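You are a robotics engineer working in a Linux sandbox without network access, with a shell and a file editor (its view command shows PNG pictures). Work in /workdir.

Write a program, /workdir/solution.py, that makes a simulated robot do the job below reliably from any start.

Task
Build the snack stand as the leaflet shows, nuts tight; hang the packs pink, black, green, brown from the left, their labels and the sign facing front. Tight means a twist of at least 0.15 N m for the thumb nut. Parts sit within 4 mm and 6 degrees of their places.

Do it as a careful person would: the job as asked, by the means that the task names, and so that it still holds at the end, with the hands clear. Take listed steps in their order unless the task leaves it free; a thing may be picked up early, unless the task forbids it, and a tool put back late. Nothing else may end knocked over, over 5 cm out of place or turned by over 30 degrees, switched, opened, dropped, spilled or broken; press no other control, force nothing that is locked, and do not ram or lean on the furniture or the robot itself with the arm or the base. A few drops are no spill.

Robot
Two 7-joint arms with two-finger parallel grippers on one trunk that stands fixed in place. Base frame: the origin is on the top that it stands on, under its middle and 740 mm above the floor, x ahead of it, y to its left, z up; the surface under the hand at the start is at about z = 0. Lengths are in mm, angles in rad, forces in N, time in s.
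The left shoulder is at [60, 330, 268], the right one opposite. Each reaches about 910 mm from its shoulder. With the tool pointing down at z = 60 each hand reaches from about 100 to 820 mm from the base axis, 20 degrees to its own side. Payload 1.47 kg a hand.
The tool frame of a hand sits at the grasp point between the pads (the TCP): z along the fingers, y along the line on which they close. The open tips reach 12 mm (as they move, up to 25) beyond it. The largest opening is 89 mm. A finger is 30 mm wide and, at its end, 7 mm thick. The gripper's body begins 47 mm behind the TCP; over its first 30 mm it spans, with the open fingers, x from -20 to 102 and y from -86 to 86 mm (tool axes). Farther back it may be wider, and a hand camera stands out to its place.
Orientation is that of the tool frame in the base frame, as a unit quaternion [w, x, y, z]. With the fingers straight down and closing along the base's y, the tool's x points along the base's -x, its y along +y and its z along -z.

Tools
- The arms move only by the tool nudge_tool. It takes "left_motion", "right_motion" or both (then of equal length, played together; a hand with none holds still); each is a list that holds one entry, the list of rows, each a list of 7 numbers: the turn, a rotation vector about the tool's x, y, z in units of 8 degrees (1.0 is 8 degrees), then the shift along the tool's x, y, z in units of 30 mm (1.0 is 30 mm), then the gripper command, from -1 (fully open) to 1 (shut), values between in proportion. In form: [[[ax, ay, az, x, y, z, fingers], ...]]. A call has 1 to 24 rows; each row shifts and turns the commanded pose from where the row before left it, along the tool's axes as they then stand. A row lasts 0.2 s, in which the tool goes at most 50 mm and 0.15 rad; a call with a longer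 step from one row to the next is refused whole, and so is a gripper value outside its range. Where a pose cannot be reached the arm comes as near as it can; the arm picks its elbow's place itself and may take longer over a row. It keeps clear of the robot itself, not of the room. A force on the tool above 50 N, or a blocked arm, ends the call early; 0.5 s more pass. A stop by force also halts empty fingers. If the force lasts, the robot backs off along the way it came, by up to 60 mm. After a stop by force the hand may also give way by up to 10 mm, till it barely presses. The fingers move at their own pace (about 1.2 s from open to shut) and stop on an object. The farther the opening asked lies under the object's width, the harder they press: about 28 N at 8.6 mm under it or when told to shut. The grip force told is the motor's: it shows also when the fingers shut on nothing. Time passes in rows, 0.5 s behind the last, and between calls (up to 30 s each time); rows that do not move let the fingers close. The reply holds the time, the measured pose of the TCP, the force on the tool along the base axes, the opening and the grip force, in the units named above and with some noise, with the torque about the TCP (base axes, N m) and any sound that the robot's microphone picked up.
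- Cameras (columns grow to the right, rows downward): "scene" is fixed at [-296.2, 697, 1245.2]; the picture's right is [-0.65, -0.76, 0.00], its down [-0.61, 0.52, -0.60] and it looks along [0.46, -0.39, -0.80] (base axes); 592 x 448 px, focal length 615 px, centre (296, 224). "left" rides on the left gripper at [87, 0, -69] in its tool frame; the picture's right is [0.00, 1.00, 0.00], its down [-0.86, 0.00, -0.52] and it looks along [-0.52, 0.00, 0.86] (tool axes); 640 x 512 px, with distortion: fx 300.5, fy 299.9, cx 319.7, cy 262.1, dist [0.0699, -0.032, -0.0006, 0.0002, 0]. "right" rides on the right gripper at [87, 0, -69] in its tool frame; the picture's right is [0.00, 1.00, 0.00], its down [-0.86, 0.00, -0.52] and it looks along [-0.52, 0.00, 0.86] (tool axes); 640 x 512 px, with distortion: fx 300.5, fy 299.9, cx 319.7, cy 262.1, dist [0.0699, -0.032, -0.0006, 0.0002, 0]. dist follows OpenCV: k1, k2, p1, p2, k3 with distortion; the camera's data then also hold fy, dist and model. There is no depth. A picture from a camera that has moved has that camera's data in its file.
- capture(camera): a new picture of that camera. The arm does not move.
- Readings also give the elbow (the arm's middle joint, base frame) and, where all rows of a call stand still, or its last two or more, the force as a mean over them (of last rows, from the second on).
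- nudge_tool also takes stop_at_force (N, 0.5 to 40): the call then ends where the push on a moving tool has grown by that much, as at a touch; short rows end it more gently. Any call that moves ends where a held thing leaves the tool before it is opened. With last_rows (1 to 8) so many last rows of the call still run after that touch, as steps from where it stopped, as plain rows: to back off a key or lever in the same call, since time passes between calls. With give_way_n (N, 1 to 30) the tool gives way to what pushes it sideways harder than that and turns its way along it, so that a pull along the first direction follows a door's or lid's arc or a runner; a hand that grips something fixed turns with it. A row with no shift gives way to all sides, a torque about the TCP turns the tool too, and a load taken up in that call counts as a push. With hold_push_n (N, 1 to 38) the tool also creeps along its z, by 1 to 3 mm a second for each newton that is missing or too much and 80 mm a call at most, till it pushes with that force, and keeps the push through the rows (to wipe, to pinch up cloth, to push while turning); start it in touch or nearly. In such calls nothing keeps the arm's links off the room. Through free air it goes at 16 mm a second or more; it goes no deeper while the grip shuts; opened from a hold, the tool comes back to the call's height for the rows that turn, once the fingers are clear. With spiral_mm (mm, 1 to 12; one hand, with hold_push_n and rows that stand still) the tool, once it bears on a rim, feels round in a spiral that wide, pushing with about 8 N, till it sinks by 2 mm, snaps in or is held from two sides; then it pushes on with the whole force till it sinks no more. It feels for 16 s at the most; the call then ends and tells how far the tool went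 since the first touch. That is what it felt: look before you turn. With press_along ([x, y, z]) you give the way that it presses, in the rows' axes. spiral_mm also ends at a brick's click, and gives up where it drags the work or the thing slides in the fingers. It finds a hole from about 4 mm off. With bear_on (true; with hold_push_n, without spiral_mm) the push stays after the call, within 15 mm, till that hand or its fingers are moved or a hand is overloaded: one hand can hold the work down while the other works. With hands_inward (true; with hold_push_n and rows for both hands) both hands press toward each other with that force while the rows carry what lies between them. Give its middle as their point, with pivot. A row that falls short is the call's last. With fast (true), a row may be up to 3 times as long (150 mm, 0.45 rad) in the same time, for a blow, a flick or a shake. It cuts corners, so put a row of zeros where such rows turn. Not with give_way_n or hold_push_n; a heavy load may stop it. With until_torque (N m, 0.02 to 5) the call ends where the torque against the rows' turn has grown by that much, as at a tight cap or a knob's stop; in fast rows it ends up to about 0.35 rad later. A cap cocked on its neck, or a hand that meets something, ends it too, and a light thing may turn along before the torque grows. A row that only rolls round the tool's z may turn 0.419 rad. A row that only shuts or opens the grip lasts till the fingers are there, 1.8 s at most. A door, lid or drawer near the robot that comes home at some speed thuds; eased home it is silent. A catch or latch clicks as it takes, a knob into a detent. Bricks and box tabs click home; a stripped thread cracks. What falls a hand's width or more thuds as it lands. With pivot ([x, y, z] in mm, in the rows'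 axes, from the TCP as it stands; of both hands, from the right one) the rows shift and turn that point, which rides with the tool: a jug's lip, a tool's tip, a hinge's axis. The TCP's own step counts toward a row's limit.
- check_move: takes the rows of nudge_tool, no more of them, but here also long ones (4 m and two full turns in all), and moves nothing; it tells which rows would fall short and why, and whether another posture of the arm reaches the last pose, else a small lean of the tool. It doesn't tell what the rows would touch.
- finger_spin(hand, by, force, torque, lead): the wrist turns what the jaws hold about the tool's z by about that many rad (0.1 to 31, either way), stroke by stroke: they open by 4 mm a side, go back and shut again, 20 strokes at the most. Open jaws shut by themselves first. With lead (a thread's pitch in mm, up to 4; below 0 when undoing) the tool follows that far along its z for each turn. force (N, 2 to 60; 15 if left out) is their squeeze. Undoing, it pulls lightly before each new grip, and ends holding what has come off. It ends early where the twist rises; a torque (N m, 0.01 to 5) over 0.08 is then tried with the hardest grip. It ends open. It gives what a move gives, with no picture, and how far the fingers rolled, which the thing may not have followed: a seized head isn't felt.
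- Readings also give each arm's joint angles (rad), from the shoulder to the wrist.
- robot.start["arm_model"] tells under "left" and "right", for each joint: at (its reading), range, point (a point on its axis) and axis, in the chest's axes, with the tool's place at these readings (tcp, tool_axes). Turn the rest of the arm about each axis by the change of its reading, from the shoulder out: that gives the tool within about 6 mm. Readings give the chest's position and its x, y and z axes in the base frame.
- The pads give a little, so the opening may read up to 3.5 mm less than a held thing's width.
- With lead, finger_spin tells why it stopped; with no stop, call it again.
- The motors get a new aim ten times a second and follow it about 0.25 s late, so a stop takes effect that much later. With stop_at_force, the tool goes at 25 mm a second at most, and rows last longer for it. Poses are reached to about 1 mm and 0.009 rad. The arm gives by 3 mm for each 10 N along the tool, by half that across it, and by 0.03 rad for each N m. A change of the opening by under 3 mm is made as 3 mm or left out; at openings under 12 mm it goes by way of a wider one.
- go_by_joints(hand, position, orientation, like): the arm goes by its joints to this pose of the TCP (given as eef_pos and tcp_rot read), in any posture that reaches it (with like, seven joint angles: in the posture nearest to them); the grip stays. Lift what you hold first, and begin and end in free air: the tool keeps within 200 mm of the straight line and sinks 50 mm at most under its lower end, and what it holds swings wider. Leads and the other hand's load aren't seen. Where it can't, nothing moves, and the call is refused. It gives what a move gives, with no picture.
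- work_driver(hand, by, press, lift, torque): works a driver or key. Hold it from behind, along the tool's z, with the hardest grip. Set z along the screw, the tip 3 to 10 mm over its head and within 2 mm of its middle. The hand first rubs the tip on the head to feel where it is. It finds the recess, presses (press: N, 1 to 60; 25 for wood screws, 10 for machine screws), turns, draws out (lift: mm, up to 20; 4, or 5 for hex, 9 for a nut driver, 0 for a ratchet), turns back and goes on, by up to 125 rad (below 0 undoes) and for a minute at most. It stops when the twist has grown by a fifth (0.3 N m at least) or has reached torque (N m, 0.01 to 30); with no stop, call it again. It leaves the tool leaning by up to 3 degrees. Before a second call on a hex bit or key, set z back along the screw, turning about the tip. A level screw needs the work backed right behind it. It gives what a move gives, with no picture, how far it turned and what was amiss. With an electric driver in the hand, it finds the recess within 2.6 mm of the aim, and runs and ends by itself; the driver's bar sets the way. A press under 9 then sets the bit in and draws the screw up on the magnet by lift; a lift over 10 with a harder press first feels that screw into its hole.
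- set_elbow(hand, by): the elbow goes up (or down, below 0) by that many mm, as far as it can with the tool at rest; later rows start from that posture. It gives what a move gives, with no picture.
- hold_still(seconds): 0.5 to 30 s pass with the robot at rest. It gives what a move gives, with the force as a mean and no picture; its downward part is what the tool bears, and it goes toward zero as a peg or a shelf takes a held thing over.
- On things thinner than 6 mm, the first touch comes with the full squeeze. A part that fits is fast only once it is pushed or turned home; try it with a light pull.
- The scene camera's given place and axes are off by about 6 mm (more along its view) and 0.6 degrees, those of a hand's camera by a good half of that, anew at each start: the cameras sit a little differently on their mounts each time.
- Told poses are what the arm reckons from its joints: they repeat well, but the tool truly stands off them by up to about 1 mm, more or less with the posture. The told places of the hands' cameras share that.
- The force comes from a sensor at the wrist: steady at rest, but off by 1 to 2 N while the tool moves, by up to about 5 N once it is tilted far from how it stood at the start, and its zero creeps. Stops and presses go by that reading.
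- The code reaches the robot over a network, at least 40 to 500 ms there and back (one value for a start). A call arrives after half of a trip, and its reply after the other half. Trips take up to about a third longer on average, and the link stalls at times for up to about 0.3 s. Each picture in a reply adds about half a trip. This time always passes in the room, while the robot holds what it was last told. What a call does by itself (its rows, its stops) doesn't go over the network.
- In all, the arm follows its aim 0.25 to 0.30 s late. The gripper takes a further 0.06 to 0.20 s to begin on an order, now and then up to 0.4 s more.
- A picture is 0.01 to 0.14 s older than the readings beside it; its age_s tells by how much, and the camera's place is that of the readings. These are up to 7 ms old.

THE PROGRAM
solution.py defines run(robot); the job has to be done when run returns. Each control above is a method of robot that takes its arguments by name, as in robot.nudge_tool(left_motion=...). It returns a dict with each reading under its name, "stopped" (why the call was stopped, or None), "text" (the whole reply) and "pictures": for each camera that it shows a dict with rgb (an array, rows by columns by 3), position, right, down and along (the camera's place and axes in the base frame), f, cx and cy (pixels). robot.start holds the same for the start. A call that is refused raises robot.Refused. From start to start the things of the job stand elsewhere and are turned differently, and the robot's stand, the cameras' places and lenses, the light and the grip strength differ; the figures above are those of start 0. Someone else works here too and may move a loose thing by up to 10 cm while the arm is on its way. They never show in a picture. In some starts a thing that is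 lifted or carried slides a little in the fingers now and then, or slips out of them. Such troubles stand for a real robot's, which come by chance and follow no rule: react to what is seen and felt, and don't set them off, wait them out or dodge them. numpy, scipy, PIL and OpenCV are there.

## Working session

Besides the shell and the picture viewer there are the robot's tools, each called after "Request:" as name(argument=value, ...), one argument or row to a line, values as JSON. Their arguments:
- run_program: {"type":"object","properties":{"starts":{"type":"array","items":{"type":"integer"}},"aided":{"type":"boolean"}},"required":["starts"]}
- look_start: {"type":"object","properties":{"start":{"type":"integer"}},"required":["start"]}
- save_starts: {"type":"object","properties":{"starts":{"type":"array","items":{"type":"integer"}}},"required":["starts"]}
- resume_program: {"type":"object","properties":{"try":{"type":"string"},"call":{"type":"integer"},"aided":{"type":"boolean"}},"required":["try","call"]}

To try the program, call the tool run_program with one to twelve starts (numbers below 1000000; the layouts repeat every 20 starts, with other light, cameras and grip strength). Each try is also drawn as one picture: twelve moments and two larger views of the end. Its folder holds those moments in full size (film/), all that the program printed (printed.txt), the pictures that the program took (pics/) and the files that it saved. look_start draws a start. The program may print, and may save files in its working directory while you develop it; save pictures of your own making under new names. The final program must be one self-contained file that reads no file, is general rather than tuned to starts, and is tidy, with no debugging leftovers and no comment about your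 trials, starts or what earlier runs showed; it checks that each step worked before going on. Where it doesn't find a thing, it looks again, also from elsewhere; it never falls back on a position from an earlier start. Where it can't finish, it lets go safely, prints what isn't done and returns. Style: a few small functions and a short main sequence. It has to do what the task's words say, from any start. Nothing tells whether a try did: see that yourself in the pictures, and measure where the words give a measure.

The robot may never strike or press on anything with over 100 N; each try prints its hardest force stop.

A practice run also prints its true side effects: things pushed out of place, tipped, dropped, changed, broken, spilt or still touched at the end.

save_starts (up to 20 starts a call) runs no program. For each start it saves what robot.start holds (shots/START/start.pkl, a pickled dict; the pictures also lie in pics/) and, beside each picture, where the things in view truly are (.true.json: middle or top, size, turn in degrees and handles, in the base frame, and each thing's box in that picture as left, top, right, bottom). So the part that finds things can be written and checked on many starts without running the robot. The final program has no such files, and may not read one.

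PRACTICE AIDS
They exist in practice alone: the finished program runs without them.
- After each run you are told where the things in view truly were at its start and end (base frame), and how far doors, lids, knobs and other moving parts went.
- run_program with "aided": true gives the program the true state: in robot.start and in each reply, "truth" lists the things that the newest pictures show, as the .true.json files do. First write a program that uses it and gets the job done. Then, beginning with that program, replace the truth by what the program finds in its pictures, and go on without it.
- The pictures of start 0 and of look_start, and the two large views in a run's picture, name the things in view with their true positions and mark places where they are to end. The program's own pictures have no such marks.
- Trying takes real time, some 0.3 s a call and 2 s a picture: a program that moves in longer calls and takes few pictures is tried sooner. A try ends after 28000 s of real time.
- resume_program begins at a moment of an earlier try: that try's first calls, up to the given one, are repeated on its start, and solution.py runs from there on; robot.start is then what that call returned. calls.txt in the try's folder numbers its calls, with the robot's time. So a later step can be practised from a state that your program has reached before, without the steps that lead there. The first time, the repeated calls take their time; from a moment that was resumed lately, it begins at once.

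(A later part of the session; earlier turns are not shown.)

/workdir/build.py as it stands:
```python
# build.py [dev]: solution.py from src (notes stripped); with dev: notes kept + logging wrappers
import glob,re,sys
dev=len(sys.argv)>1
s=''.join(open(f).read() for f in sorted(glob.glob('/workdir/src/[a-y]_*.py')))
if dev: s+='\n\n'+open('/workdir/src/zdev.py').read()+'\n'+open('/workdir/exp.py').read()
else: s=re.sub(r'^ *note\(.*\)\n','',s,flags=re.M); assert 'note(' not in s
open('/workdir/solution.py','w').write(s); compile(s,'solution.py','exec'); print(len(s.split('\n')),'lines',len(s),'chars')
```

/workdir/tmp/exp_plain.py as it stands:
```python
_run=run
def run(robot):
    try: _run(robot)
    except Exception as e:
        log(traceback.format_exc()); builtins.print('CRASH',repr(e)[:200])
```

```bash
cd /workdir && grep -E "restored|fallen|pack spot|stand up|PRINT|^-- |r nudge" runs/052_start102/log.txt | cut -c1-210
```

```text
restored 042_start102
  #64 r nudge1 t157.3 p[ 160.  -330.   599.7] y119.9 z[-0.004  0.   ] w88.8/0 F[ 0.4 -0.1  0.1] M[0.02 0.05 0.  ]    
    * pink pack spot 8 [ 350.5 -496.   137.2] y1.7 z[0.005 0.002] 0.79
    * black pack spot 8 [ 226.4 -499.6  136. ] y1.5 z[-0.01   0.003] 0.87
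    * green pack spot 1 [ 413.4 -493.7  194.2] y1.7 z[-0.003  0.007] 0.0
    * green pack spot 1 [ 413.4 -493.7  194.2] y1.7 z[-0.003  0.007] 0.0
    * green pack fallen [ 440.9 -660.1   21.4] y-148.5 z[-0.298 -0.953] 0.73
    * brown pack spot 15 [ 284.8 -500.1  136.1] y2.9 z[0.019 0.01 ] 0.85
-- pack green pack [ 440.9 -660.1   21.4] y72.7 z[-0.298 -0.953]
    * stand up [ 467.8 -574.    22.9] y-107.3 z[-0.015 -0.047] [ 458.8 -508.8   30.7] y-90.0 z[0.   0.99] [ 458.8 -598.8   24.1] y90.0 z[0.    0.139]
  #80 r nudge1 t219.3 p[ 159.7 -329.9  599.9] y119.7 z[ 0.002 -0.001] w88.8/0 F[ 0.9  0.2 -0.2] M[-0.02  0.13  0.01]    
  #86 r nudge24 t231.9 p[ 467.9 -575.2   32.1] y72.5 z[-0.017 -0.047] w88.8/0 F[0.3 0.2 0.6] M[0.03 0.07 0.  ]  {'stop_at_force': 4} stopped in row 24 (right hand): the force on the tool changed by as much as w
  #87 r nudge2 t234.0 p[ 468.5 -575.2   34.2] y72.9 z[-0.009 -0.042] w21.9/27 F[0.1 0.7 4. ] M[ 0.04  0.06 -0.02]    
  #88 r nudge8 t236.3 p[ 467.4 -574.9  112.5] y72.9 z[-0.012 -0.044] w21.6/28 F[ 0.2  0.  -0.6] M[0.01 0.03 0.  ]    
  #90 r nudge23 t246.3 p[ 458.8 -598.6   45.4] y-90.3 z[-0.001  0.14 ] w20.7/27 F[ 0.4 -0.3 -0.4] M[0.04 0.06 0.  ]  {'stop_at_force': 3} stopped in row 18 (right hand): the force on the tool changed by as much
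  #91 r nudge1 t248.2 p[ 458.4 -598.1   45.3] y-89.9 z[-0.     0.138] w88.8/0 F[ 0.6 -0.2 -0.2] M[0.02 0.07 0.  ]    
  #92 r nudge11 t251.1 p[ 457.8 -598.5  171.3] y-89.9 z[-0.     0.138] w88.8/0 F[ 0.4  0.1 -0.2] M[-0.02  0.03 -0.01]    
  #105 r nudge1 t275.7 p[ 160.3 -330.6  600.1] y119.9 z[-0.006  0.001] w88.8/0 F[ 0.3 -0.1 -0.1] M[0.01 0.03 0.  ]    
    * pink pack spot 8 [ 361.2 -499.7  137.1] y2.0 z[0.002 0.003] 0.8
    * black pack spot 8 [ 236.3 -504.8  136.3] y2.7 z[-0.005 -0.   ] 0.85
    * green pack spot 1 [ 458.8 -508.8   30.7] y-90.0 z[0.   0.99] 0.0
    * green pack spot 1 [ 458.8 -508.8   30.7] y-90.0 z[0.   0.99] 0.0
    * green pack fallen [ 458.8 -508.8   30.7] y-90.0 z[0.   0.99] 0.0
    * brown pack spot 22 [ 293.  -504.   136.2] y3.4 z[0.013 0.009] 0.87
  #123 r nudge1 t341.1 p[ 193.3 -496.6  316.4] y-0.0 z[0.403 0.002] w88.8/0 F[ 0.3  0.2 -0.2] M[ 0.02  0.02 -0.04]    
    * green pack spot 1 [ 464.4 -507.7   25.6] y-32.0 z[-0.014  0.992] 0.6
    * stand up [ 467.9 -571.6   28.9] y98.2 z[-0.14  -0.481] [ 413.5 -493.7  136.2] y0.0 z[0. 0.] [ 424.2 -493.7   73.1] y180.0 z[-0.819  0.   ]
  #132 r nudge1 t360.5 p[ 159.7 -330.2  600. ] y120.0 z[ 0.003 -0.002] w88.8/0 F[ 0.1 -0.1 -0.2] M[ 0.02  0.01 -0.01]    
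  #137 r nudge24 t373.2 p[ 467.5 -572.9   29.6] y-81.7 z[-0.137 -0.484] w88.8/0 F[0.2 0.2 0.6] M[0.04 0.   0.04]  {'stop_at_force': 4}  
  #138 r nudge2 t375.7 p[ 470.2 -571.6   34.9] y-81.8 z[-0.135 -0.481] w48.9/25 F[0.4 2.  9.7] M[0.03 0.07 0.04]    
  #139 r nudge9 t378.2 p[ 467.5 -572.   109.2] y-81.8 z[-0.142 -0.482] w48.3/22 F[-0.1  0.2 -0.1] M[ 0.01 -0.03  0.05]    
  #143 r nudge23 t392.0 p[ 425.5 -494.8   81.5] y-0.4 z[-0.819  0.   ] w48.9/22 F[-0.5 -0.2  0.8] M[ 0.02 -0.05  0.  ]  {'stop_at_force': 3} stopped in row 19 (right hand): the force on the tool changed by as m
  #144 r nudge1 t393.5 p[ 425.4 -494.8   81.4] y-0.4 z[-0.819  0.   ] w88.5/0 F[-0.4 -0.3  0.4] M[ 0.01 -0.11  0.01]    
  #145 r nudge11 t396.4 p[ 425.3 -493.8  206.8] y-0.4 z[-0.818  0.   ] w88.5/0 F[-0.3 -0.3  0.1] M[ 0.   -0.07  0.  ]    
  #161 r nudge1 t421.6 p[ 159.7 -329.9  600.1] y120.0 z[ 0.004 -0.   ] w88.5/0 F[ 0.2 -0.1  0. ] M[0.02 0.02 0.01]    
    * pink pack spot 8 [ 361.1 -499.6  136.9] y2.0 z[-0.005  0.006] 0.82
    * black pack spot 8 [ 236.5 -504.6  136.3] y2.6 z[-0.006  0.   ] 0.81
    * green pack spot 8 [ 412.8 -489.8  136.4] y2.4 z[0.007 0.006] 0.87
    * brown pack spot 22 [ 293.  -503.9  136.4] y3.7 z[0.016 0.001] 0.87
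-- now [ 412.8 -489.8  136.4] y2.5 z[0.007 0.007] 0.0
```

```bash
cd /workdir && cp exp.py tmp/exp_rescue.py && cp tmp/exp_plain.py exp.py && rm -rf tmp/src_w15a && cp -r src tmp/src_w15a && python build.py dev && (WALL=28 timeout 550 ./dryall 3,4 2>&1 | tail -8)
```

```text
1862 lines 96515 chars
12 3:L4 1rail slack0.08 4:L4 2part slack0.06 4s
13 3:L8 0rail slack0.08 4:L8 1part slack0.05 3s
14 3:L8 1part slack0.06 4:L-8 2part slack0.07 4s
15 3:L4 1part slack0.07 4:L4 2part slack0.04 3s
16 3:L-0 2part slack0.07 4:L-4 2part slack0.05 18s
17 3:L-0 1part slack0.06 4:L4 2part slack0.05 3s
18 3:L0 2part 4:L4 2part slack0.04 3s
19 3:L12 2part slack0.07 4:L4 2part slack0.05 5s
```

Request:
run_program(
  starts=[280,281,282,283,284,285,286,287,288,289,290,298],
)

```text
start 280: the program ran to its end; ended at 1481 s after 544 calls; force stops 0; side effects: none; picture: runs/053_start280/film.png
truly, at the start (base frame, mm): stand base middle [226.0, -6.0, 18.0], turned -98.0 degrees; post middle [417.0, 370.0, 101.0], turned -93.0 degrees; post middle [414.0, 306.0, 101.0], turned -93.0 degrees; notched rail middle [393.0, -31.0, 29.0], turned -95.0 degrees; stand sign middle [450.0, -36.0, 50.0], turned -95.0 degrees; hook middle [255.0, 378.0, 27.0], turned -93.0 degrees; pink wafer hang pack middle [325.0, -324.0, 77.0], turned -85.0 degrees; hook middle [340.0, 254.0, 30.0], turned -175.0 degrees; spiral biscuit hang pack middle [201.0, -335.0, 77.0], turned -85.0 degrees; hook middle [324.0, 371.0, 20.0], turned -159.0 degrees; green wafer hang pack middle [387.0, -319.0, 77.0], turned -85.0 degrees; hook middle [379.0, 285.0, 20.0], turned 2.0 degrees; chocolate wafer hang pack middle [264.0, -329.0, 77.0], turned -85.0 degrees; thumb nut middle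 [157.0, 397.0, 6.0], turned 179.0 degrees; rail rest middle [414.0, -33.0, 13.0], turned -95.0 degrees; pouch tray middle [294.0, -327.0, 9.0], turned -85.0 degrees
truly, at the end (base frame, mm): stand base middle [226.0, -6.0, 18.0], turned -98.0 degrees; post middle [275.0, 178.0, 103.0], turned 168.0 degrees; post middle [219.0, -197.0, 103.0], turned 171.0 degrees; notched rail middle [254.0, -11.0, 193.0], turned -99.0 degrees; stand sign middle [270.0, -14.0, 231.0], turned -99.0 degrees; hook middle [245.0, 120.0, 195.0], turned -99.0 degrees; pink wafer hang pack middle [242.0, 121.0, 123.0], turned -99.0 degrees; hook middle [206.0, -135.0, 195.0], turned -99.0 degrees; spiral biscuit hang pack middle [230.0, 37.0, 123.0], turned -99.0 degrees; hook middle [232.0, 36.0, 195.0], turned -99.0 degrees; green wafer hang pack middle [217.0, -48.0, 123.0], turned -98.0 degrees; hook middle [219.0, -49.0, 195.0], turned -99.0 degrees; chocolate wafer hang pack middle [205.0, -134.0, 123.0], turned -98.0 degrees; thumb nut middle [275.0, 178.0, 192.0], turned -52.0 degrees; thumb nut middle [219.0, -197.0, 192.0], turned 65.0 degrees

start 281: the program ran to its end; ended at 789 s after 312 calls; force stops 0; side effects: none; picture: runs/053_start281/film.png
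truly, at the start (base frame, mm): stand base middle [234.0, -68.0, 18.0], turned -88.0 degrees; post middle [419.0, 322.0, 101.0], turned -86.0 degrees; post middle [423.0, 258.0, 101.0], turned -86.0 degrees; notched rail middle [356.0, -54.0, 29.0], turned 92.0 degrees; stand sign middle [431.0, -30.0, 50.0], turned -86.0 degrees; hook middle [256.0, 312.0, 27.0], turned -86.0 degrees; pink wafer hang pack middle [306.0, -396.0, 77.0], turned -100.0 degrees; hook middle [260.0, 248.0, 27.0], turned -86.0 degrees; hook middle [366.0, 368.0, 30.0], turned 12.0 degrees; green wafer hang pack middle [367.0, -407.0, 77.0], turned -100.0 degrees; hook middle [394.0, 174.0, 16.0], turned 9.0 degrees; chocolate wafer hang pack middle [245.0, -386.0, 77.0], turned -100.0 degrees; thumb nut middle [192.0, 308.0, 10.0], turned -86.0 degrees; thumb nut middle [196.0, 244.0, 10.0], turned -86.0 degrees; leaflet middle [590.0, 306.0, 133.0], turned -91.0 degrees; rail rest middle [395.0, -33.0, 13.0], turned -86.0 degrees
truly, at the end (base frame, mm): stand base middle [234.0, -68.0, 18.0], turned -88.0 degrees; post middle [250.0, 122.0, 103.0], turned -90.0 degrees; post middle [328.0, 252.0, 46.0], turned -86.0 degrees; notched rail middle [356.0, -54.0, 29.0], turned 92.0 degrees; stand sign middle [429.0, -30.0, 50.0], turned -86.0 degrees; hook middle [256.0, 312.0, 27.0], turned -86.0 degrees; pink wafer hang pack middle [306.0, -396.0, 77.0], turned -100.0 degrees; hook middle [260.0, 248.0, 27.0], turned -86.0 degrees; spiral biscuit hang pack middle [184.0, -375.0, 77.0], turned -100.0 degrees; hook middle [366.0, 369.0, 30.0], turned 12.0 degrees; green wafer hang pack middle [367.0, -407.0, 77.0], turned -100.0 degrees; hook middle [394.0, 174.0, 16.0], turned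 9.0 degrees; chocolate wafer hang pack middle [245.0, -386.0, 77.0], turned -100.0 degrees; thumb nut middle [192.0, 308.0, 10.0], turned -86.0 degrees; thumb nut middle [196.0, 244.0, 10.0], turned -86.0 degrees
post: it slipped from the left hand
post: the post doesn't go in
post: the post doesn't go in
post: the post is not where it was
post: the post is not where it was
post: the post is not where it was
Stopped: the post could not be fitted. Not done: set_post (post), set_rail (rail), set_nut (thumb nut), set_nut (thumb nut), tighten (thumb nut), tighten (thumb nut), set_hook (hook), set_hook (hook), set_hook (hook), set_hook (hook), set_pack (pink pack), set_pack (black pack), set_pack (green pack), set_pack (brown pack), set_sign (sign)

start 282: the program ran to its end; ended at 1465 s after 525 calls; force stops 0; side effects: none; picture: runs/053_start282/film.png
truly, at the start (base frame, mm): stand base middle [281.0, -133.0, 18.0], turned -88.0 degrees; post middle [463.0, 207.0, 101.0], turned -90.0 degrees; post middle [463.0, 143.0, 101.0], turned -90.0 degrees; notched rail middle [414.0, -183.0, 29.0], turned -95.0 degrees; stand sign middle [472.0, -188.0, 50.0], turned -95.0 degrees; hook middle [415.0, 250.0, 16.0], turned -86.0 degrees; pink wafer hang pack middle [350.0, -496.0, 77.0], turned -88.0 degrees; hook middle [300.0, 143.0, 26.0], turned -90.0 degrees; spiral biscuit hang pack middle [226.0, -500.0, 77.0], turned -88.0 degrees; hook middle [375.0, 142.0, 26.0], turned -89.0 degrees; green wafer hang pack middle [412.0, -494.0, 77.0], turned -88.0 degrees; hook middle [502.0, 127.0, 16.0], turned 158.0 degrees; chocolate wafer hang pack middle [288.0, -498.0, 77.0], turned -88.0 degrees; thumb nut middle [294.0, 180.0, 10.0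], turned -90.0 degrees; rail rest middle [436.0, -185.0, 13.0], turned -95.0 degrees; pouch tray middle [319.0, -497.0, 9.0], turned -88.0 degrees
truly, at the end (base frame, mm): stand base middle [281.0, -133.0, 18.0], turned -88.0 degrees; post middle [296.0, 57.0, 103.0], turned -173.0 degrees; post middle [309.0, -322.0, 103.0], turned 170.0 degrees; notched rail middle [308.0, -133.0, 193.0], turned -88.0 degrees; stand sign middle [325.0, -132.0, 231.0], turned -88.0 degrees; hook middle [281.0, -176.0, 195.0], turned -88.0 degrees; pink wafer hang pack middle [274.0, -5.0, 123.0], turned -88.0 degrees; hook middle [276.0, -5.0, 195.0], turned -88.0 degrees; spiral biscuit hang pack middle [276.0, -89.0, 123.0], turned -88.0 degrees; hook middle [278.0, -90.0, 195.0], turned -88.0 degrees; green wafer hang pack middle [279.0, -176.0, 123.0], turned -88.0 degrees; hook middle [284.0, -262.0, 195.0], turned -88.0 degrees; chocolate wafer hang pack middle [284.0, -262.0, 123.0], turned -88.0 degrees; thumb nut middle [309.0, -322.0, 192.0], turned 81.0 degrees; thumb nut middle [296.0, 57.0, 192.0], turned 29.0 degrees

start 283: the program ran to its end; ended at 1454 s after 569 calls; force stops 0; side effects: none; picture: runs/053_start283/film.png
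truly, at the start (base frame, mm): stand base middle [285.0, -51.0, 18.0], turned -88.0 degrees; post middle [465.0, 329.0, 101.0], turned -83.0 degrees; post middle [473.0, 265.0, 101.0], turned -83.0 degrees; notched rail middle [428.0, -34.0, 29.0], turned -89.0 degrees; stand sign middle [485.0, -33.0, 50.0], turned -89.0 degrees; hook middle [202.0, 369.0, 9.0], turned 160.0 degrees; pink wafer hang pack middle [342.0, -372.0, 77.0], turned -77.0 degrees; hook middle [311.0, 246.0, 27.0], turned -83.0 degrees; spiral biscuit hang pack middle [221.0, -400.0, 77.0], turned -77.0 degrees; hook middle [378.0, 318.0, 26.0], turned -83.0 degrees; green wafer hang pack middle [403.0, -358.0, 77.0], turned -77.0 degrees; hook middle [386.0, 255.0, 26.0], turned -83.0 degrees; chocolate wafer hang pack middle [282.0, -386.0, 77.0], turned -77.0 degrees; thumb nut middle [240.0, 301.0, 10.0], turned -83.0 degrees; thumb nut middle [247.0, 238.0, 10.0], turned -83.0 degrees; rail rest middle [449.0, -34.0, 13.0], turned -89.0 degrees
truly, at the end (base frame, mm): stand base middle [286.0, -51.0, 18.0], turned -88.0 degrees; post middle [300.0, 140.0, 103.0], turned -169.0 degrees; post middle [315.0, -239.0, 103.0], turned 169.0 degrees; notched rail middle [313.0, -50.0, 193.0], turned -88.0 degrees; stand sign middle [330.0, -49.0, 231.0], turned -88.0 degrees; hook middle [290.0, -180.0, 195.0], turned -88.0 degrees; pink wafer hang pack middle [277.0, 79.0, 123.0], turned -88.0 degrees; hook middle [280.0, 79.0, 195.0], turned -88.0 degrees; spiral biscuit hang pack middle [280.0, -7.0, 123.0], turned -88.0 degrees; hook middle [286.0, -94.0, 195.0], turned -88.0 degrees; green wafer hang pack middle [283.0, -94.0, 123.0], turned -88.0 degrees; hook middle [283.0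, -7.0, 195.0], turned -88.0 degrees; chocolate wafer hang pack middle [287.0, -180.0, 123.0], turned -87.0 degrees; thumb nut middle [300.0, 139.0, 192.0], turned -9.0 degrees; thumb nut middle [315.0, -239.0, 192.0], turned -123.0 degrees

start 284: the program ran to its end; ended at 1614 s after 617 calls; force stops 0; side effects: none; picture: runs/053_start284/film.png
truly, at the start (base frame, mm): stand base middle [281.0, -69.0, 18.0], turned -97.0 degrees; post middle [475.0, 305.0, 101.0], turned -93.0 degrees; post middle [472.0, 241.0, 101.0], turned -93.0 degrees; notched rail middle [427.0, -83.0, 29.0], turned -90.0 degrees; stand sign middle [485.0, -83.0, 50.0], turned -90.0 degrees; hook middle [394.0, 334.0, 24.0], turned -38.0 degrees; pink wafer hang pack middle [376.0, -386.0, 77.0], turned -89.0 degrees; hook middle [355.0, 175.0, 9.0], turned 11.0 degrees; spiral biscuit hang pack middle [251.0, -388.0, 77.0], turned -89.0 degrees; hook middle [257.0, 275.0, 20.0], turned -93.0 degrees; green wafer hang pack middle [438.0, -386.0, 77.0], turned -89.0 degrees; hook middle [384.0, 246.0, 26.0], turned -93.0 degrees; chocolate wafer hang pack middle [314.0, -387.0, 77.0], turned -89.0 degrees; thumb nut middle [239.0, 318.0, 10.0], turned 54.0 degrees; thumb nut middle [249.0, 222.0, 10.0], turned 161.0 degrees; rail rest middle [449.0, -83.0, 13.0], turned -90.0 degrees
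truly, at the end (base frame, mm): stand base middle [282.0, -69.0, 18.0], turned -97.0 degrees; post middle [325.0, 117.0, 103.0], turned -179.0 degrees; post middle [281.0, -260.0, 103.0], turned -171.0 degrees; notched rail middle [309.0, -72.0, 193.0], turned -97.0 degrees; stand sign middle [323.0, -75.0, 231.0], turned -97.0 degrees; hook middle [265.0, -197.0, 195.0], turned -97.0 degrees; pink wafer hang pack middle [294.0, 60.0, 123.0], turned -97.0 degrees; hook middle [276.0, -112.0, 195.0], turned -97.0 degrees; spiral biscuit hang pack middle [283.0, -25.0, 123.0], turned -96.0 degrees; hook middle [296.0, 59.0, 195.0], turned -97.0 degrees; green wafer hang pack middle [274.0, -111.0, 123.0], turned -96.0 degrees; hook middle [286.0, -26.0, 195.0], turned -97.0 degrees; chocolate wafer hang pack middle [264.0, -196.0, 123.0], turned -97.0 degrees; thumb nut middle [325.0, 117.0, 192.0], turned -160.0 degrees; thumb nut middle [281.0, -260.0, 192.0], turned 171.0 degrees
hook: the hook was missed

start 285: the program ran to its end; ended at 1448 s after 555 calls; force stops 0; side effects: none; picture: runs/053_start285/film.png
truly, at the start (base frame, mm): stand base middle [228.0, 23.0, 18.0], turned -88.0 degrees; post middle [412.0, 357.0, 101.0], turned -90.0 degrees; post middle [412.0, 293.0, 101.0], turned -90.0 degrees; notched rail middle [362.0, -35.0, 29.0], turned -85.0 degrees; stand sign middle [419.0, -30.0, 50.0], turned -85.0 degrees; hook middle [256.0, 380.0, 9.0], turned 112.0 degrees; pink wafer hang pack middle [335.0, -338.0, 77.0], turned -85.0 degrees; hook middle [250.0, 293.0, 27.0], turned -90.0 degrees; spiral biscuit hang pack middle [211.0, -348.0, 77.0], turned -85.0 degrees; hook middle [325.0, 408.0, 30.0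], turned -39.0 degrees; green wafer hang pack middle [397.0, -332.0, 77.0], turned -85.0 degrees; hook middle [325.0, 293.0, 26.0], turned -90.0 degrees; chocolate wafer hang pack middle [274.0, -343.0, 77.0], turned -85.0 degrees; thumb nut middle [185.0, 357.0, 10.0], turned -90.0 degrees; thumb nut middle [185.0, 293.0, 10.0], turned -90.0 degrees; rail rest middle [383.0, -33.0, 13.0], turned -85.0 degrees
truly, at the end (base frame, mm): stand base middle [228.0, 23.0, 18.0], turned -88.0 degrees; post middle [245.0, 213.0, 103.0], turned 178.0 degrees; post middle [255.0, -166.0, 103.0], turned 167.0 degrees; notched rail middle [256.0, 24.0, 193.0], turned -89.0 degrees; stand sign middle [272.0, 24.0, 231.0], turned -89.0 degrees; hook middle [230.0, -106.0, 195.0], turned -89.0 degrees; pink wafer hang pack middle [224.0, 152.0, 123.0], turned -88.0 degrees; hook middle [226.0, 65.0, 195.0], turned -89.0 degrees; spiral biscuit hang pack middle [225.0, 66.0, 123.0], turned -89.0 degrees; hook middle [228.0, -20.0, 195.0], turned -89.0 degrees; green wafer hang pack middle [227.0, -20.0, 123.0], turned -88.0 degrees; hook middle [224.0, 152.0, 195.0], turned -89.0 degrees; chocolate wafer hang pack middle [229.0, -106.0, 123.0], turned -89.0 degrees; thumb nut middle [244.0, 213.0, 192.0], turned 159.0 degrees; thumb nut middle [255.0, -166.0, 192.0], turned 37.0 degrees

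start 286: the program ran to its end; ended at 1489 s after 550 calls; force stops 0; side effects: none; picture: runs/053_start286/film.png
truly, at the start (base frame, mm): stand base middle [226.0, -29.0, 18.0], turned -83.0 degrees; post middle [431.0, 335.0, 101.0], turned -100.0 degrees; post middle [420.0, 272.0, 101.0], turned -100.0 degrees; notched rail middle [362.0, -28.0, 29.0], turned -90.0 degrees; stand sign middle [420.0, -28.0, 50.0], turned -90.0 degrees; hook middle [271.0, 365.0, 27.0], turned -100.0 degrees; pink wafer hang pack middle [328.0, -351.0, 77.0], turned -98.0 degrees; hook middle [259.0, 302.0, 27.0], turned -100.0 degrees; spiral biscuit hang pack middle [205.0, -333.0, 77.0], turned -98.0 degrees; hook middle [345.0, 351.0, 26.0], turned -100.0 degrees; green wafer hang pack middle [389.0, -360.0, 77.0], turned -98.0 degrees; hook middle [333.0, 288.0, 26.0], turned -100.0 degrees; chocolate wafer hang pack middle [267.0, -342.0, 77.0], turned -98.0 degrees; thumb nut middle [251.0, 261.0, 8.0], turned 31.0 degrees; thumb nut middle [194.0, 301.0, 10.0], turned -149.0 degrees; rail rest middle [384.0, -28.0, 13.0], turned -90.0 degrees
truly, at the end (base frame, mm): stand base middle [227.0, -29.0, 18.0], turned -83.0 degrees; post middle [224.0, 162.0, 103.0], turned 150.0 degrees; post middle [272.0, -214.0, 103.0], turned -170.0 degrees; notched rail middle [254.0, -26.0, 193.0], turned -83.0 degrees; stand sign middle [270.0, -25.0, 231.0], turned -83.0 degrees; hook middle [220.0, 14.0, 195.0], turned -83.0 degrees; pink wafer hang pack middle [207.0, 98.0, 123.0], turned -83.0 degrees; hook middle [210.0, 98.0, 195.0], turned -83.0 degrees; spiral biscuit hang pack middle [217.0, 13.0, 123.0], turned -83.0 degrees; hook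 middle [231.0, -72.0, 195.0], turned -83.0 degrees; green wafer hang pack middle [228.0, -72.0, 123.0], turned -83.0 degrees; hook middle [241.0, -157.0, 195.0], turned -83.0 degrees; chocolate wafer hang pack middle [240.0, -157.0, 123.0], turned -83.0 degrees; thumb nut middle [272.0, -214.0, 192.0], turned 139.0 degrees; thumb nut middle [224.0, 162.0, 192.0], turned -35.0 degrees
post: it slipped from the left hand

start 287: the program ran to its end; ended at 1524 s after 534 calls; force stops 0; side effects: none; picture: runs/053_start287/film.png
truly, at the start (base frame, mm): stand base middle [242.0, -12.0, 18.0], turned -94.0 degrees; post middle [413.0, 357.0, 101.0], turned -90.0 degrees; post middle [413.0, 293.0, 101.0], turned -90.0 degrees; notched rail middle [374.0, -22.0, 29.0], turned -89.0 degrees; stand sign middle [432.0, -21.0, 50.0], turned -89.0 degrees; hook middle [250.0, 357.0, 27.0], turned -90.0 degrees; pink wafer hang pack middle [334.0, -351.0, 77.0], turned -95.0 degrees; hook middle [312.0, 263.0, 20.0], turned -65.0 degrees; spiral biscuit hang pack middle [210.0, -341.0, 77.0], turned -95.0 degrees; hook middle [325.0, 357.0, 26.0], turned -90.0 degrees; green wafer hang pack middle [395.0, -356.0, 77.0], turned -95.0 degrees; hook middle [432.0, 245.0, 16.0], turned -58.0 degrees; chocolate wafer hang pack middle [272.0, -346.0, 77.0], turned -95.0 degrees; thumb nut middle [182.0, 389.0, 10.0], turned -13.0 degrees; thumb nut middle [179.0, 249.0, 8.0], turned 59.0 degrees; rail rest middle [396.0, -22.0, 13.0], turned -89.0 degrees
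truly, at the end (base frame, mm): stand base middle [242.0, -12.0, 18.0], turned -94.0 degrees; post middle [276.0, 175.0, 103.0], turned -173.0 degrees; post middle [252.0, -203.0, 103.0], turned -175.0 degrees; notched rail middle [270.0, -14.0, 193.0], turned -94.0 degrees; stand sign middle [286.0, -16.0, 231.0], turned -94.0 degrees; hook middle [244.0, 30.0, 195.0], turned -94.0 degrees; pink wafer hang pack middle [248.0, 116.0, 123.0], turned -94.0 degrees; hook middle [238.0, -55.0, 195.0], turned -94.0 degrees; spiral biscuit hang pack middle [241.0, 30.0, 123.0], turned -94.0 degrees; hook middle [250.0, 116.0, 195.0], turned -94.0 degrees; green wafer hang pack middle [235.0, -54.0, 123.0], turned -94.0 degrees; hook middle [232.0, -141.0, 195.0], turned -94.0 degrees; chocolate wafer hang pack middle [230.0, -140.0, 123.0], turned -95.0 degrees; thumb nut middle [252.0, -203.0, 192.0], turned 42.0 degrees; thumb nut middle [276.0, 175.0, 192.0], turned 68.0 degrees
hook: the hook was missed

start 288: the program ran to its end; ended at 1275 s after 517 calls; force stops 0; side effects: none; picture: runs/053_start288/film.png
truly, at the start (base frame, mm): stand base middle [243.0, -131.0, 18.0], turned -92.0 degrees; post middle [409.0, 238.0, 101.0], turned -86.0 degrees; post middle [414.0, 174.0, 101.0], turned -86.0 degrees; notched rail middle [365.0, -114.0, 29.0], turned -90.0 degrees; stand sign middle [423.0, -114.0, 50.0], turned -90.0 degrees; hook middle [296.0, 249.0, 20.0], turned 154.0 degrees; pink wafer hang pack middle [329.0, -435.0, 77.0], turned -87.0 degrees; hook middle [251.0, 162.0, 27.0], turned -86.0 degrees; spiral biscuit hang pack middle [205.0, -441.0, 77.0], turned -87.0 degrees; hook middle [363.0, 275.0, 20.0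], turned -174.0 degrees; green wafer hang pack middle [391.0, -431.0, 77.0], turned -87.0 degrees; hook middle [326.0, 168.0, 26.0], turned -86.0 degrees; chocolate wafer hang pack middle [268.0, -438.0, 77.0], turned -87.0 degrees; thumb nut middle [178.0, 236.0, 10.0], turned -108.0 degrees; thumb nut middle [187.0, 157.0, 10.0], turned -86.0 degrees; rail rest middle [387.0, -114.0, 13.0], turned -90.0 degrees
truly, at the end (base frame, mm): stand base middle [243.0, -132.0, 18.0], turned -92.0 degrees; post middle [271.0, 57.0, 103.0], turned 179.0 degrees; post middle [259.0, -322.0, 103.0], turned 149.0 degrees; notched rail middle [271.0, -133.0, 193.0], turned -92.0 degrees; stand sign middle [287.0, -134.0, 231.0], turned -92.0 degrees; hook middle [241.0, -175.0, 195.0], turned -92.0 degrees; pink wafer hang pack middle [244.0, -3.0, 123.0], turned -92.0 degrees; hook middle [244.0, -88.0, 195.0], turned -92.0 degrees; spiral biscuit hang pack middle [240.0, -88.0, 123.0], turned -91.0 degrees; hook middle [238.0, -261.0, 195.0], turned -92.0 degrees; green wafer hang pack middle [237.0, -175.0, 123.0], turned -92.0 degrees; hook middle [247.0, -3.0, 195.0], turned -92.0 degrees; chocolate wafer hang pack middle [235.0, -261.0, 123.0], turned -92.0 degrees; thumb nut middle [259.0, -322.0, 192.0], turned -78.0 degrees; thumb nut middle [271.0, 57.0, 192.0], turned 73.0 degrees

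start 289: the program ran to its end; ended at 1533 s after 586 calls; force stops 0; side effects: none; picture: runs/053_start289/film.png
truly, at the start (base frame, mm): stand base middle [244.0, -26.0, 18.0], turned -91.0 degrees; post middle [442.0, 338.0, 101.0], turned -96.0 degrees; post middle [435.0, 274.0, 101.0], turned -96.0 degrees; notched rail middle [372.0, -6.0, 29.0], turned -88.0 degrees; stand sign middle [429.0, -4.0, 50.0], turned -88.0 degrees; hook middle [281.0, 358.0, 20.0], turned 28.0 degrees; pink wafer hang pack middle [330.0, -363.0, 77.0], turned -99.0 degrees; hook middle [273.0, 291.0, 27.0], turned -96.0 degrees; spiral biscuit hang pack middle [207.0, -344.0, 77.0], turned -99.0 degrees; hook middle [401.0, 317.0, 13.0], turned -109.0 degrees; green wafer hang pack middle [391.0, -373.0, 77.0], turned -99.0 degrees; hook middle [348.0, 283.0, 26.0], turned -98.0 degrees; chocolate wafer hang pack middle [269.0, -353.0, 77.0], turned -99.0 degrees; thumb nut middle [190.0, 392.0, 8.0], turned 120.0 degrees; thumb nut middle [226.0, 254.0, 8.0], turned 44.0 degrees; rail rest middle [393.0, -5.0, 13.0], turned -88.0 degrees
truly, at the end (base frame, mm): stand base middle [244.0, -26.0, 18.0], turned -91.0 degrees; post middle [269.0, 163.0, 103.0], turned -158.0 degrees; post middle [263.0, -216.0, 103.0], turned 172.0 degrees; notched rail middle [272.0, -27.0, 193.0], turned -91.0 degrees; stand sign middle [288.0, -28.0, 231.0], turned -91.0 degrees; hook middle [240.0, -155.0, 195.0], turned -91.0 degrees; pink wafer hang pack middle [244.0, 104.0, 123.0], turned -90.0 degrees; hook middle [242.0, -69.0, 195.0], turned -91.0 degrees; spiral biscuit hang pack middle [241.0, 17.0, 123.0], turned -91.0 degrees; hook middle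 [244.0, 17.0, 195.0], turned -91.0 degrees; green wafer hang pack middle [240.0, -68.0, 123.0], turned -90.0 degrees; hook middle [246.0, 104.0, 195.0], turned -91.0 degrees; chocolate wafer hang pack middle [241.0, -155.0, 123.0], turned -91.0 degrees; thumb nut middle [269.0, 163.0, 192.0], turned -49.0 degrees; thumb nut middle [262.0, -216.0, 192.0], turned 145.0 degrees

start 290: the program ran to its end; ended at 1387 s after 499 calls; force stops 0; side effects: none; picture: runs/053_start290/film.png
truly, at the start (base frame, mm): stand base middle [223.0, 11.0, 18.0], turned -94.0 degrees; post middle [413.0, 355.0, 101.0], turned -89.0 degrees; post middle [414.0, 291.0, 101.0], turned -89.0 degrees; notched rail middle [366.0, 0.0, 29.0], turned -90.0 degrees; stand sign middle [423.0, 0.0, 50.0], turned -90.0 degrees; hook middle [250.0, 351.0, 27.0], turned -89.0 degrees; pink wafer hang pack middle [307.0, -367.0, 77.0], turned -101.0 degrees; hook middle [251.0, 287.0, 27.0], turned -89.0 degrees; spiral biscuit hang pack middle [186.0, -343.0, 77.0], turned -101.0 degrees; hook middle [325.0, 353.0, 26.0], turned -89.0 degrees; green wafer hang pack middle [368.0, -379.0, 77.0], turned -101.0 degrees; hook middle [326.0, 289.0, 26.0], turned -89.0 degrees; chocolate wafer hang pack middle [247.0, -355.0, 77.0], turned -101.0 degrees; thumb nut middle [170.0, 328.0, 10.0], turned -162.0 degrees; thumb nut middle [187.0, 285.0, 10.0], turned -89.0 degrees; pouch tray middle [277.0, -361.0, 9.0], turned -101.0 degrees
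truly, at the end (base frame, mm): stand base middle [223.0, 11.0, 18.0], turned -94.0 degrees; post middle [258.0, 199.0, 103.0], turned -177.0 degrees; post middle [231.0, -180.0, 103.0], turned 173.0 degrees; notched rail middle [251.0, 8.0, 193.0], turned -94.0 degrees; stand sign middle [268.0, 6.0, 231.0], turned -94.0 degrees; hook middle [220.0, -33.0, 195.0], turned -94.0 degrees; pink wafer hang pack middle [230.0, 140.0, 123.0], turned -93.0 degrees; hook middle [213.0, -119.0, 195.0], turned -94.0 degrees; spiral biscuit hang pack middle [222.0, 53.0, 123.0], turned -95.0 degrees; hook middle [226.0, 52.0, 195.0], turned -94.0 degrees; green wafer hang pack middle [217.0, -33.0, 123.0], turned -93.0 degrees; hook middle [232.0, 139.0, 195.0], turned -94.0 degrees; chocolate wafer hang pack middle [212.0, -118.0, 123.0], turned -94.0 degrees; thumb nut middle [231.0, -180.0, 192.0], turned -14.0 degrees; thumb nut middle [258.0, 199.0, 192.0], turned -67.0 degrees

start 298: the program ran to its end; ended at 1469 s after 497 calls; force stops 0; side effects: none; picture: runs/053_start298/film.png
truly, at the start (base frame, mm): stand base middle [234.0, -127.0, 18.0], turned -85.0 degrees; post middle [418.0, 245.0, 101.0], turned -92.0 degrees; post middle [416.0, 182.0, 101.0], turned -92.0 degrees; notched rail middle [369.0, -112.0, 29.0], turned -92.0 degrees; stand sign middle [426.0, -114.0, 50.0], turned -92.0 degrees; hook middle [205.0, 251.0, 20.0], turned -158.0 degrees; pink wafer hang pack middle [308.0, -467.0, 77.0], turned -105.0 degrees; hook middle [253.0, 188.0, 27.0], turned -92.0 degrees; hook middle [330.0, 249.0, 26.0], turned -92.0 degrees; green wafer hang pack middle [368.0, -483.0, 77.0], turned -105.0 degrees; hook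 middle [328.0, 185.0, 26.0], turned -92.0 degrees; chocolate wafer hang pack middle [249.0, -452.0, 77.0], turned -105.0 degrees; thumb nut middle [374.0, 290.0, 8.0], turned 25.0 degrees; thumb nut middle [188.0, 191.0, 10.0], turned -92.0 degrees; leaflet middle [579.0, 159.0, 133.0], turned -86.0 degrees; pouch tray middle [279.0, -459.0, 9.0], turned -105.0 degrees
truly, at the end (base frame, mm): stand base middle [234.0, -127.0, 18.0], turned -85.0 degrees; post middle [238.0, 63.0, 103.0], turned 149.0 degrees; post middle [273.0, -314.0, 103.0], turned -113.0 degrees; notched rail middle [261.0, -125.0, 193.0], turned -85.0 degrees; stand sign middle [278.0, -123.0, 231.0], turned -85.0 degrees; hook middle [221.0, 2.0, 195.0], turned -85.0 degrees; pink wafer hang pack middle [217.0, 1.0, 122.0], turned -84.0 degrees; hook middle [229.0, -85.0, 195.0], turned -85.0 degrees; spiral biscuit hang pack middle [224.0, -85.0, 122.0], turned -85.0 degrees; hook middle [244.0, -255.0, 195.0], turned -85.0 degrees; green wafer hang pack middle [232.0, -170.0, 122.0], turned -84.0 degrees; hook middle [237.0, -170.0, 195.0], turned -85.0 degrees; chocolate wafer hang pack middle [241.0, -256.0, 123.0], turned -85.0 degrees; thumb nut middle [238.0, 63.0, 192.0], turned -58.0 degrees; thumb nut middle [273.0, -314.0, 192.0], turned 13.0 degrees
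```

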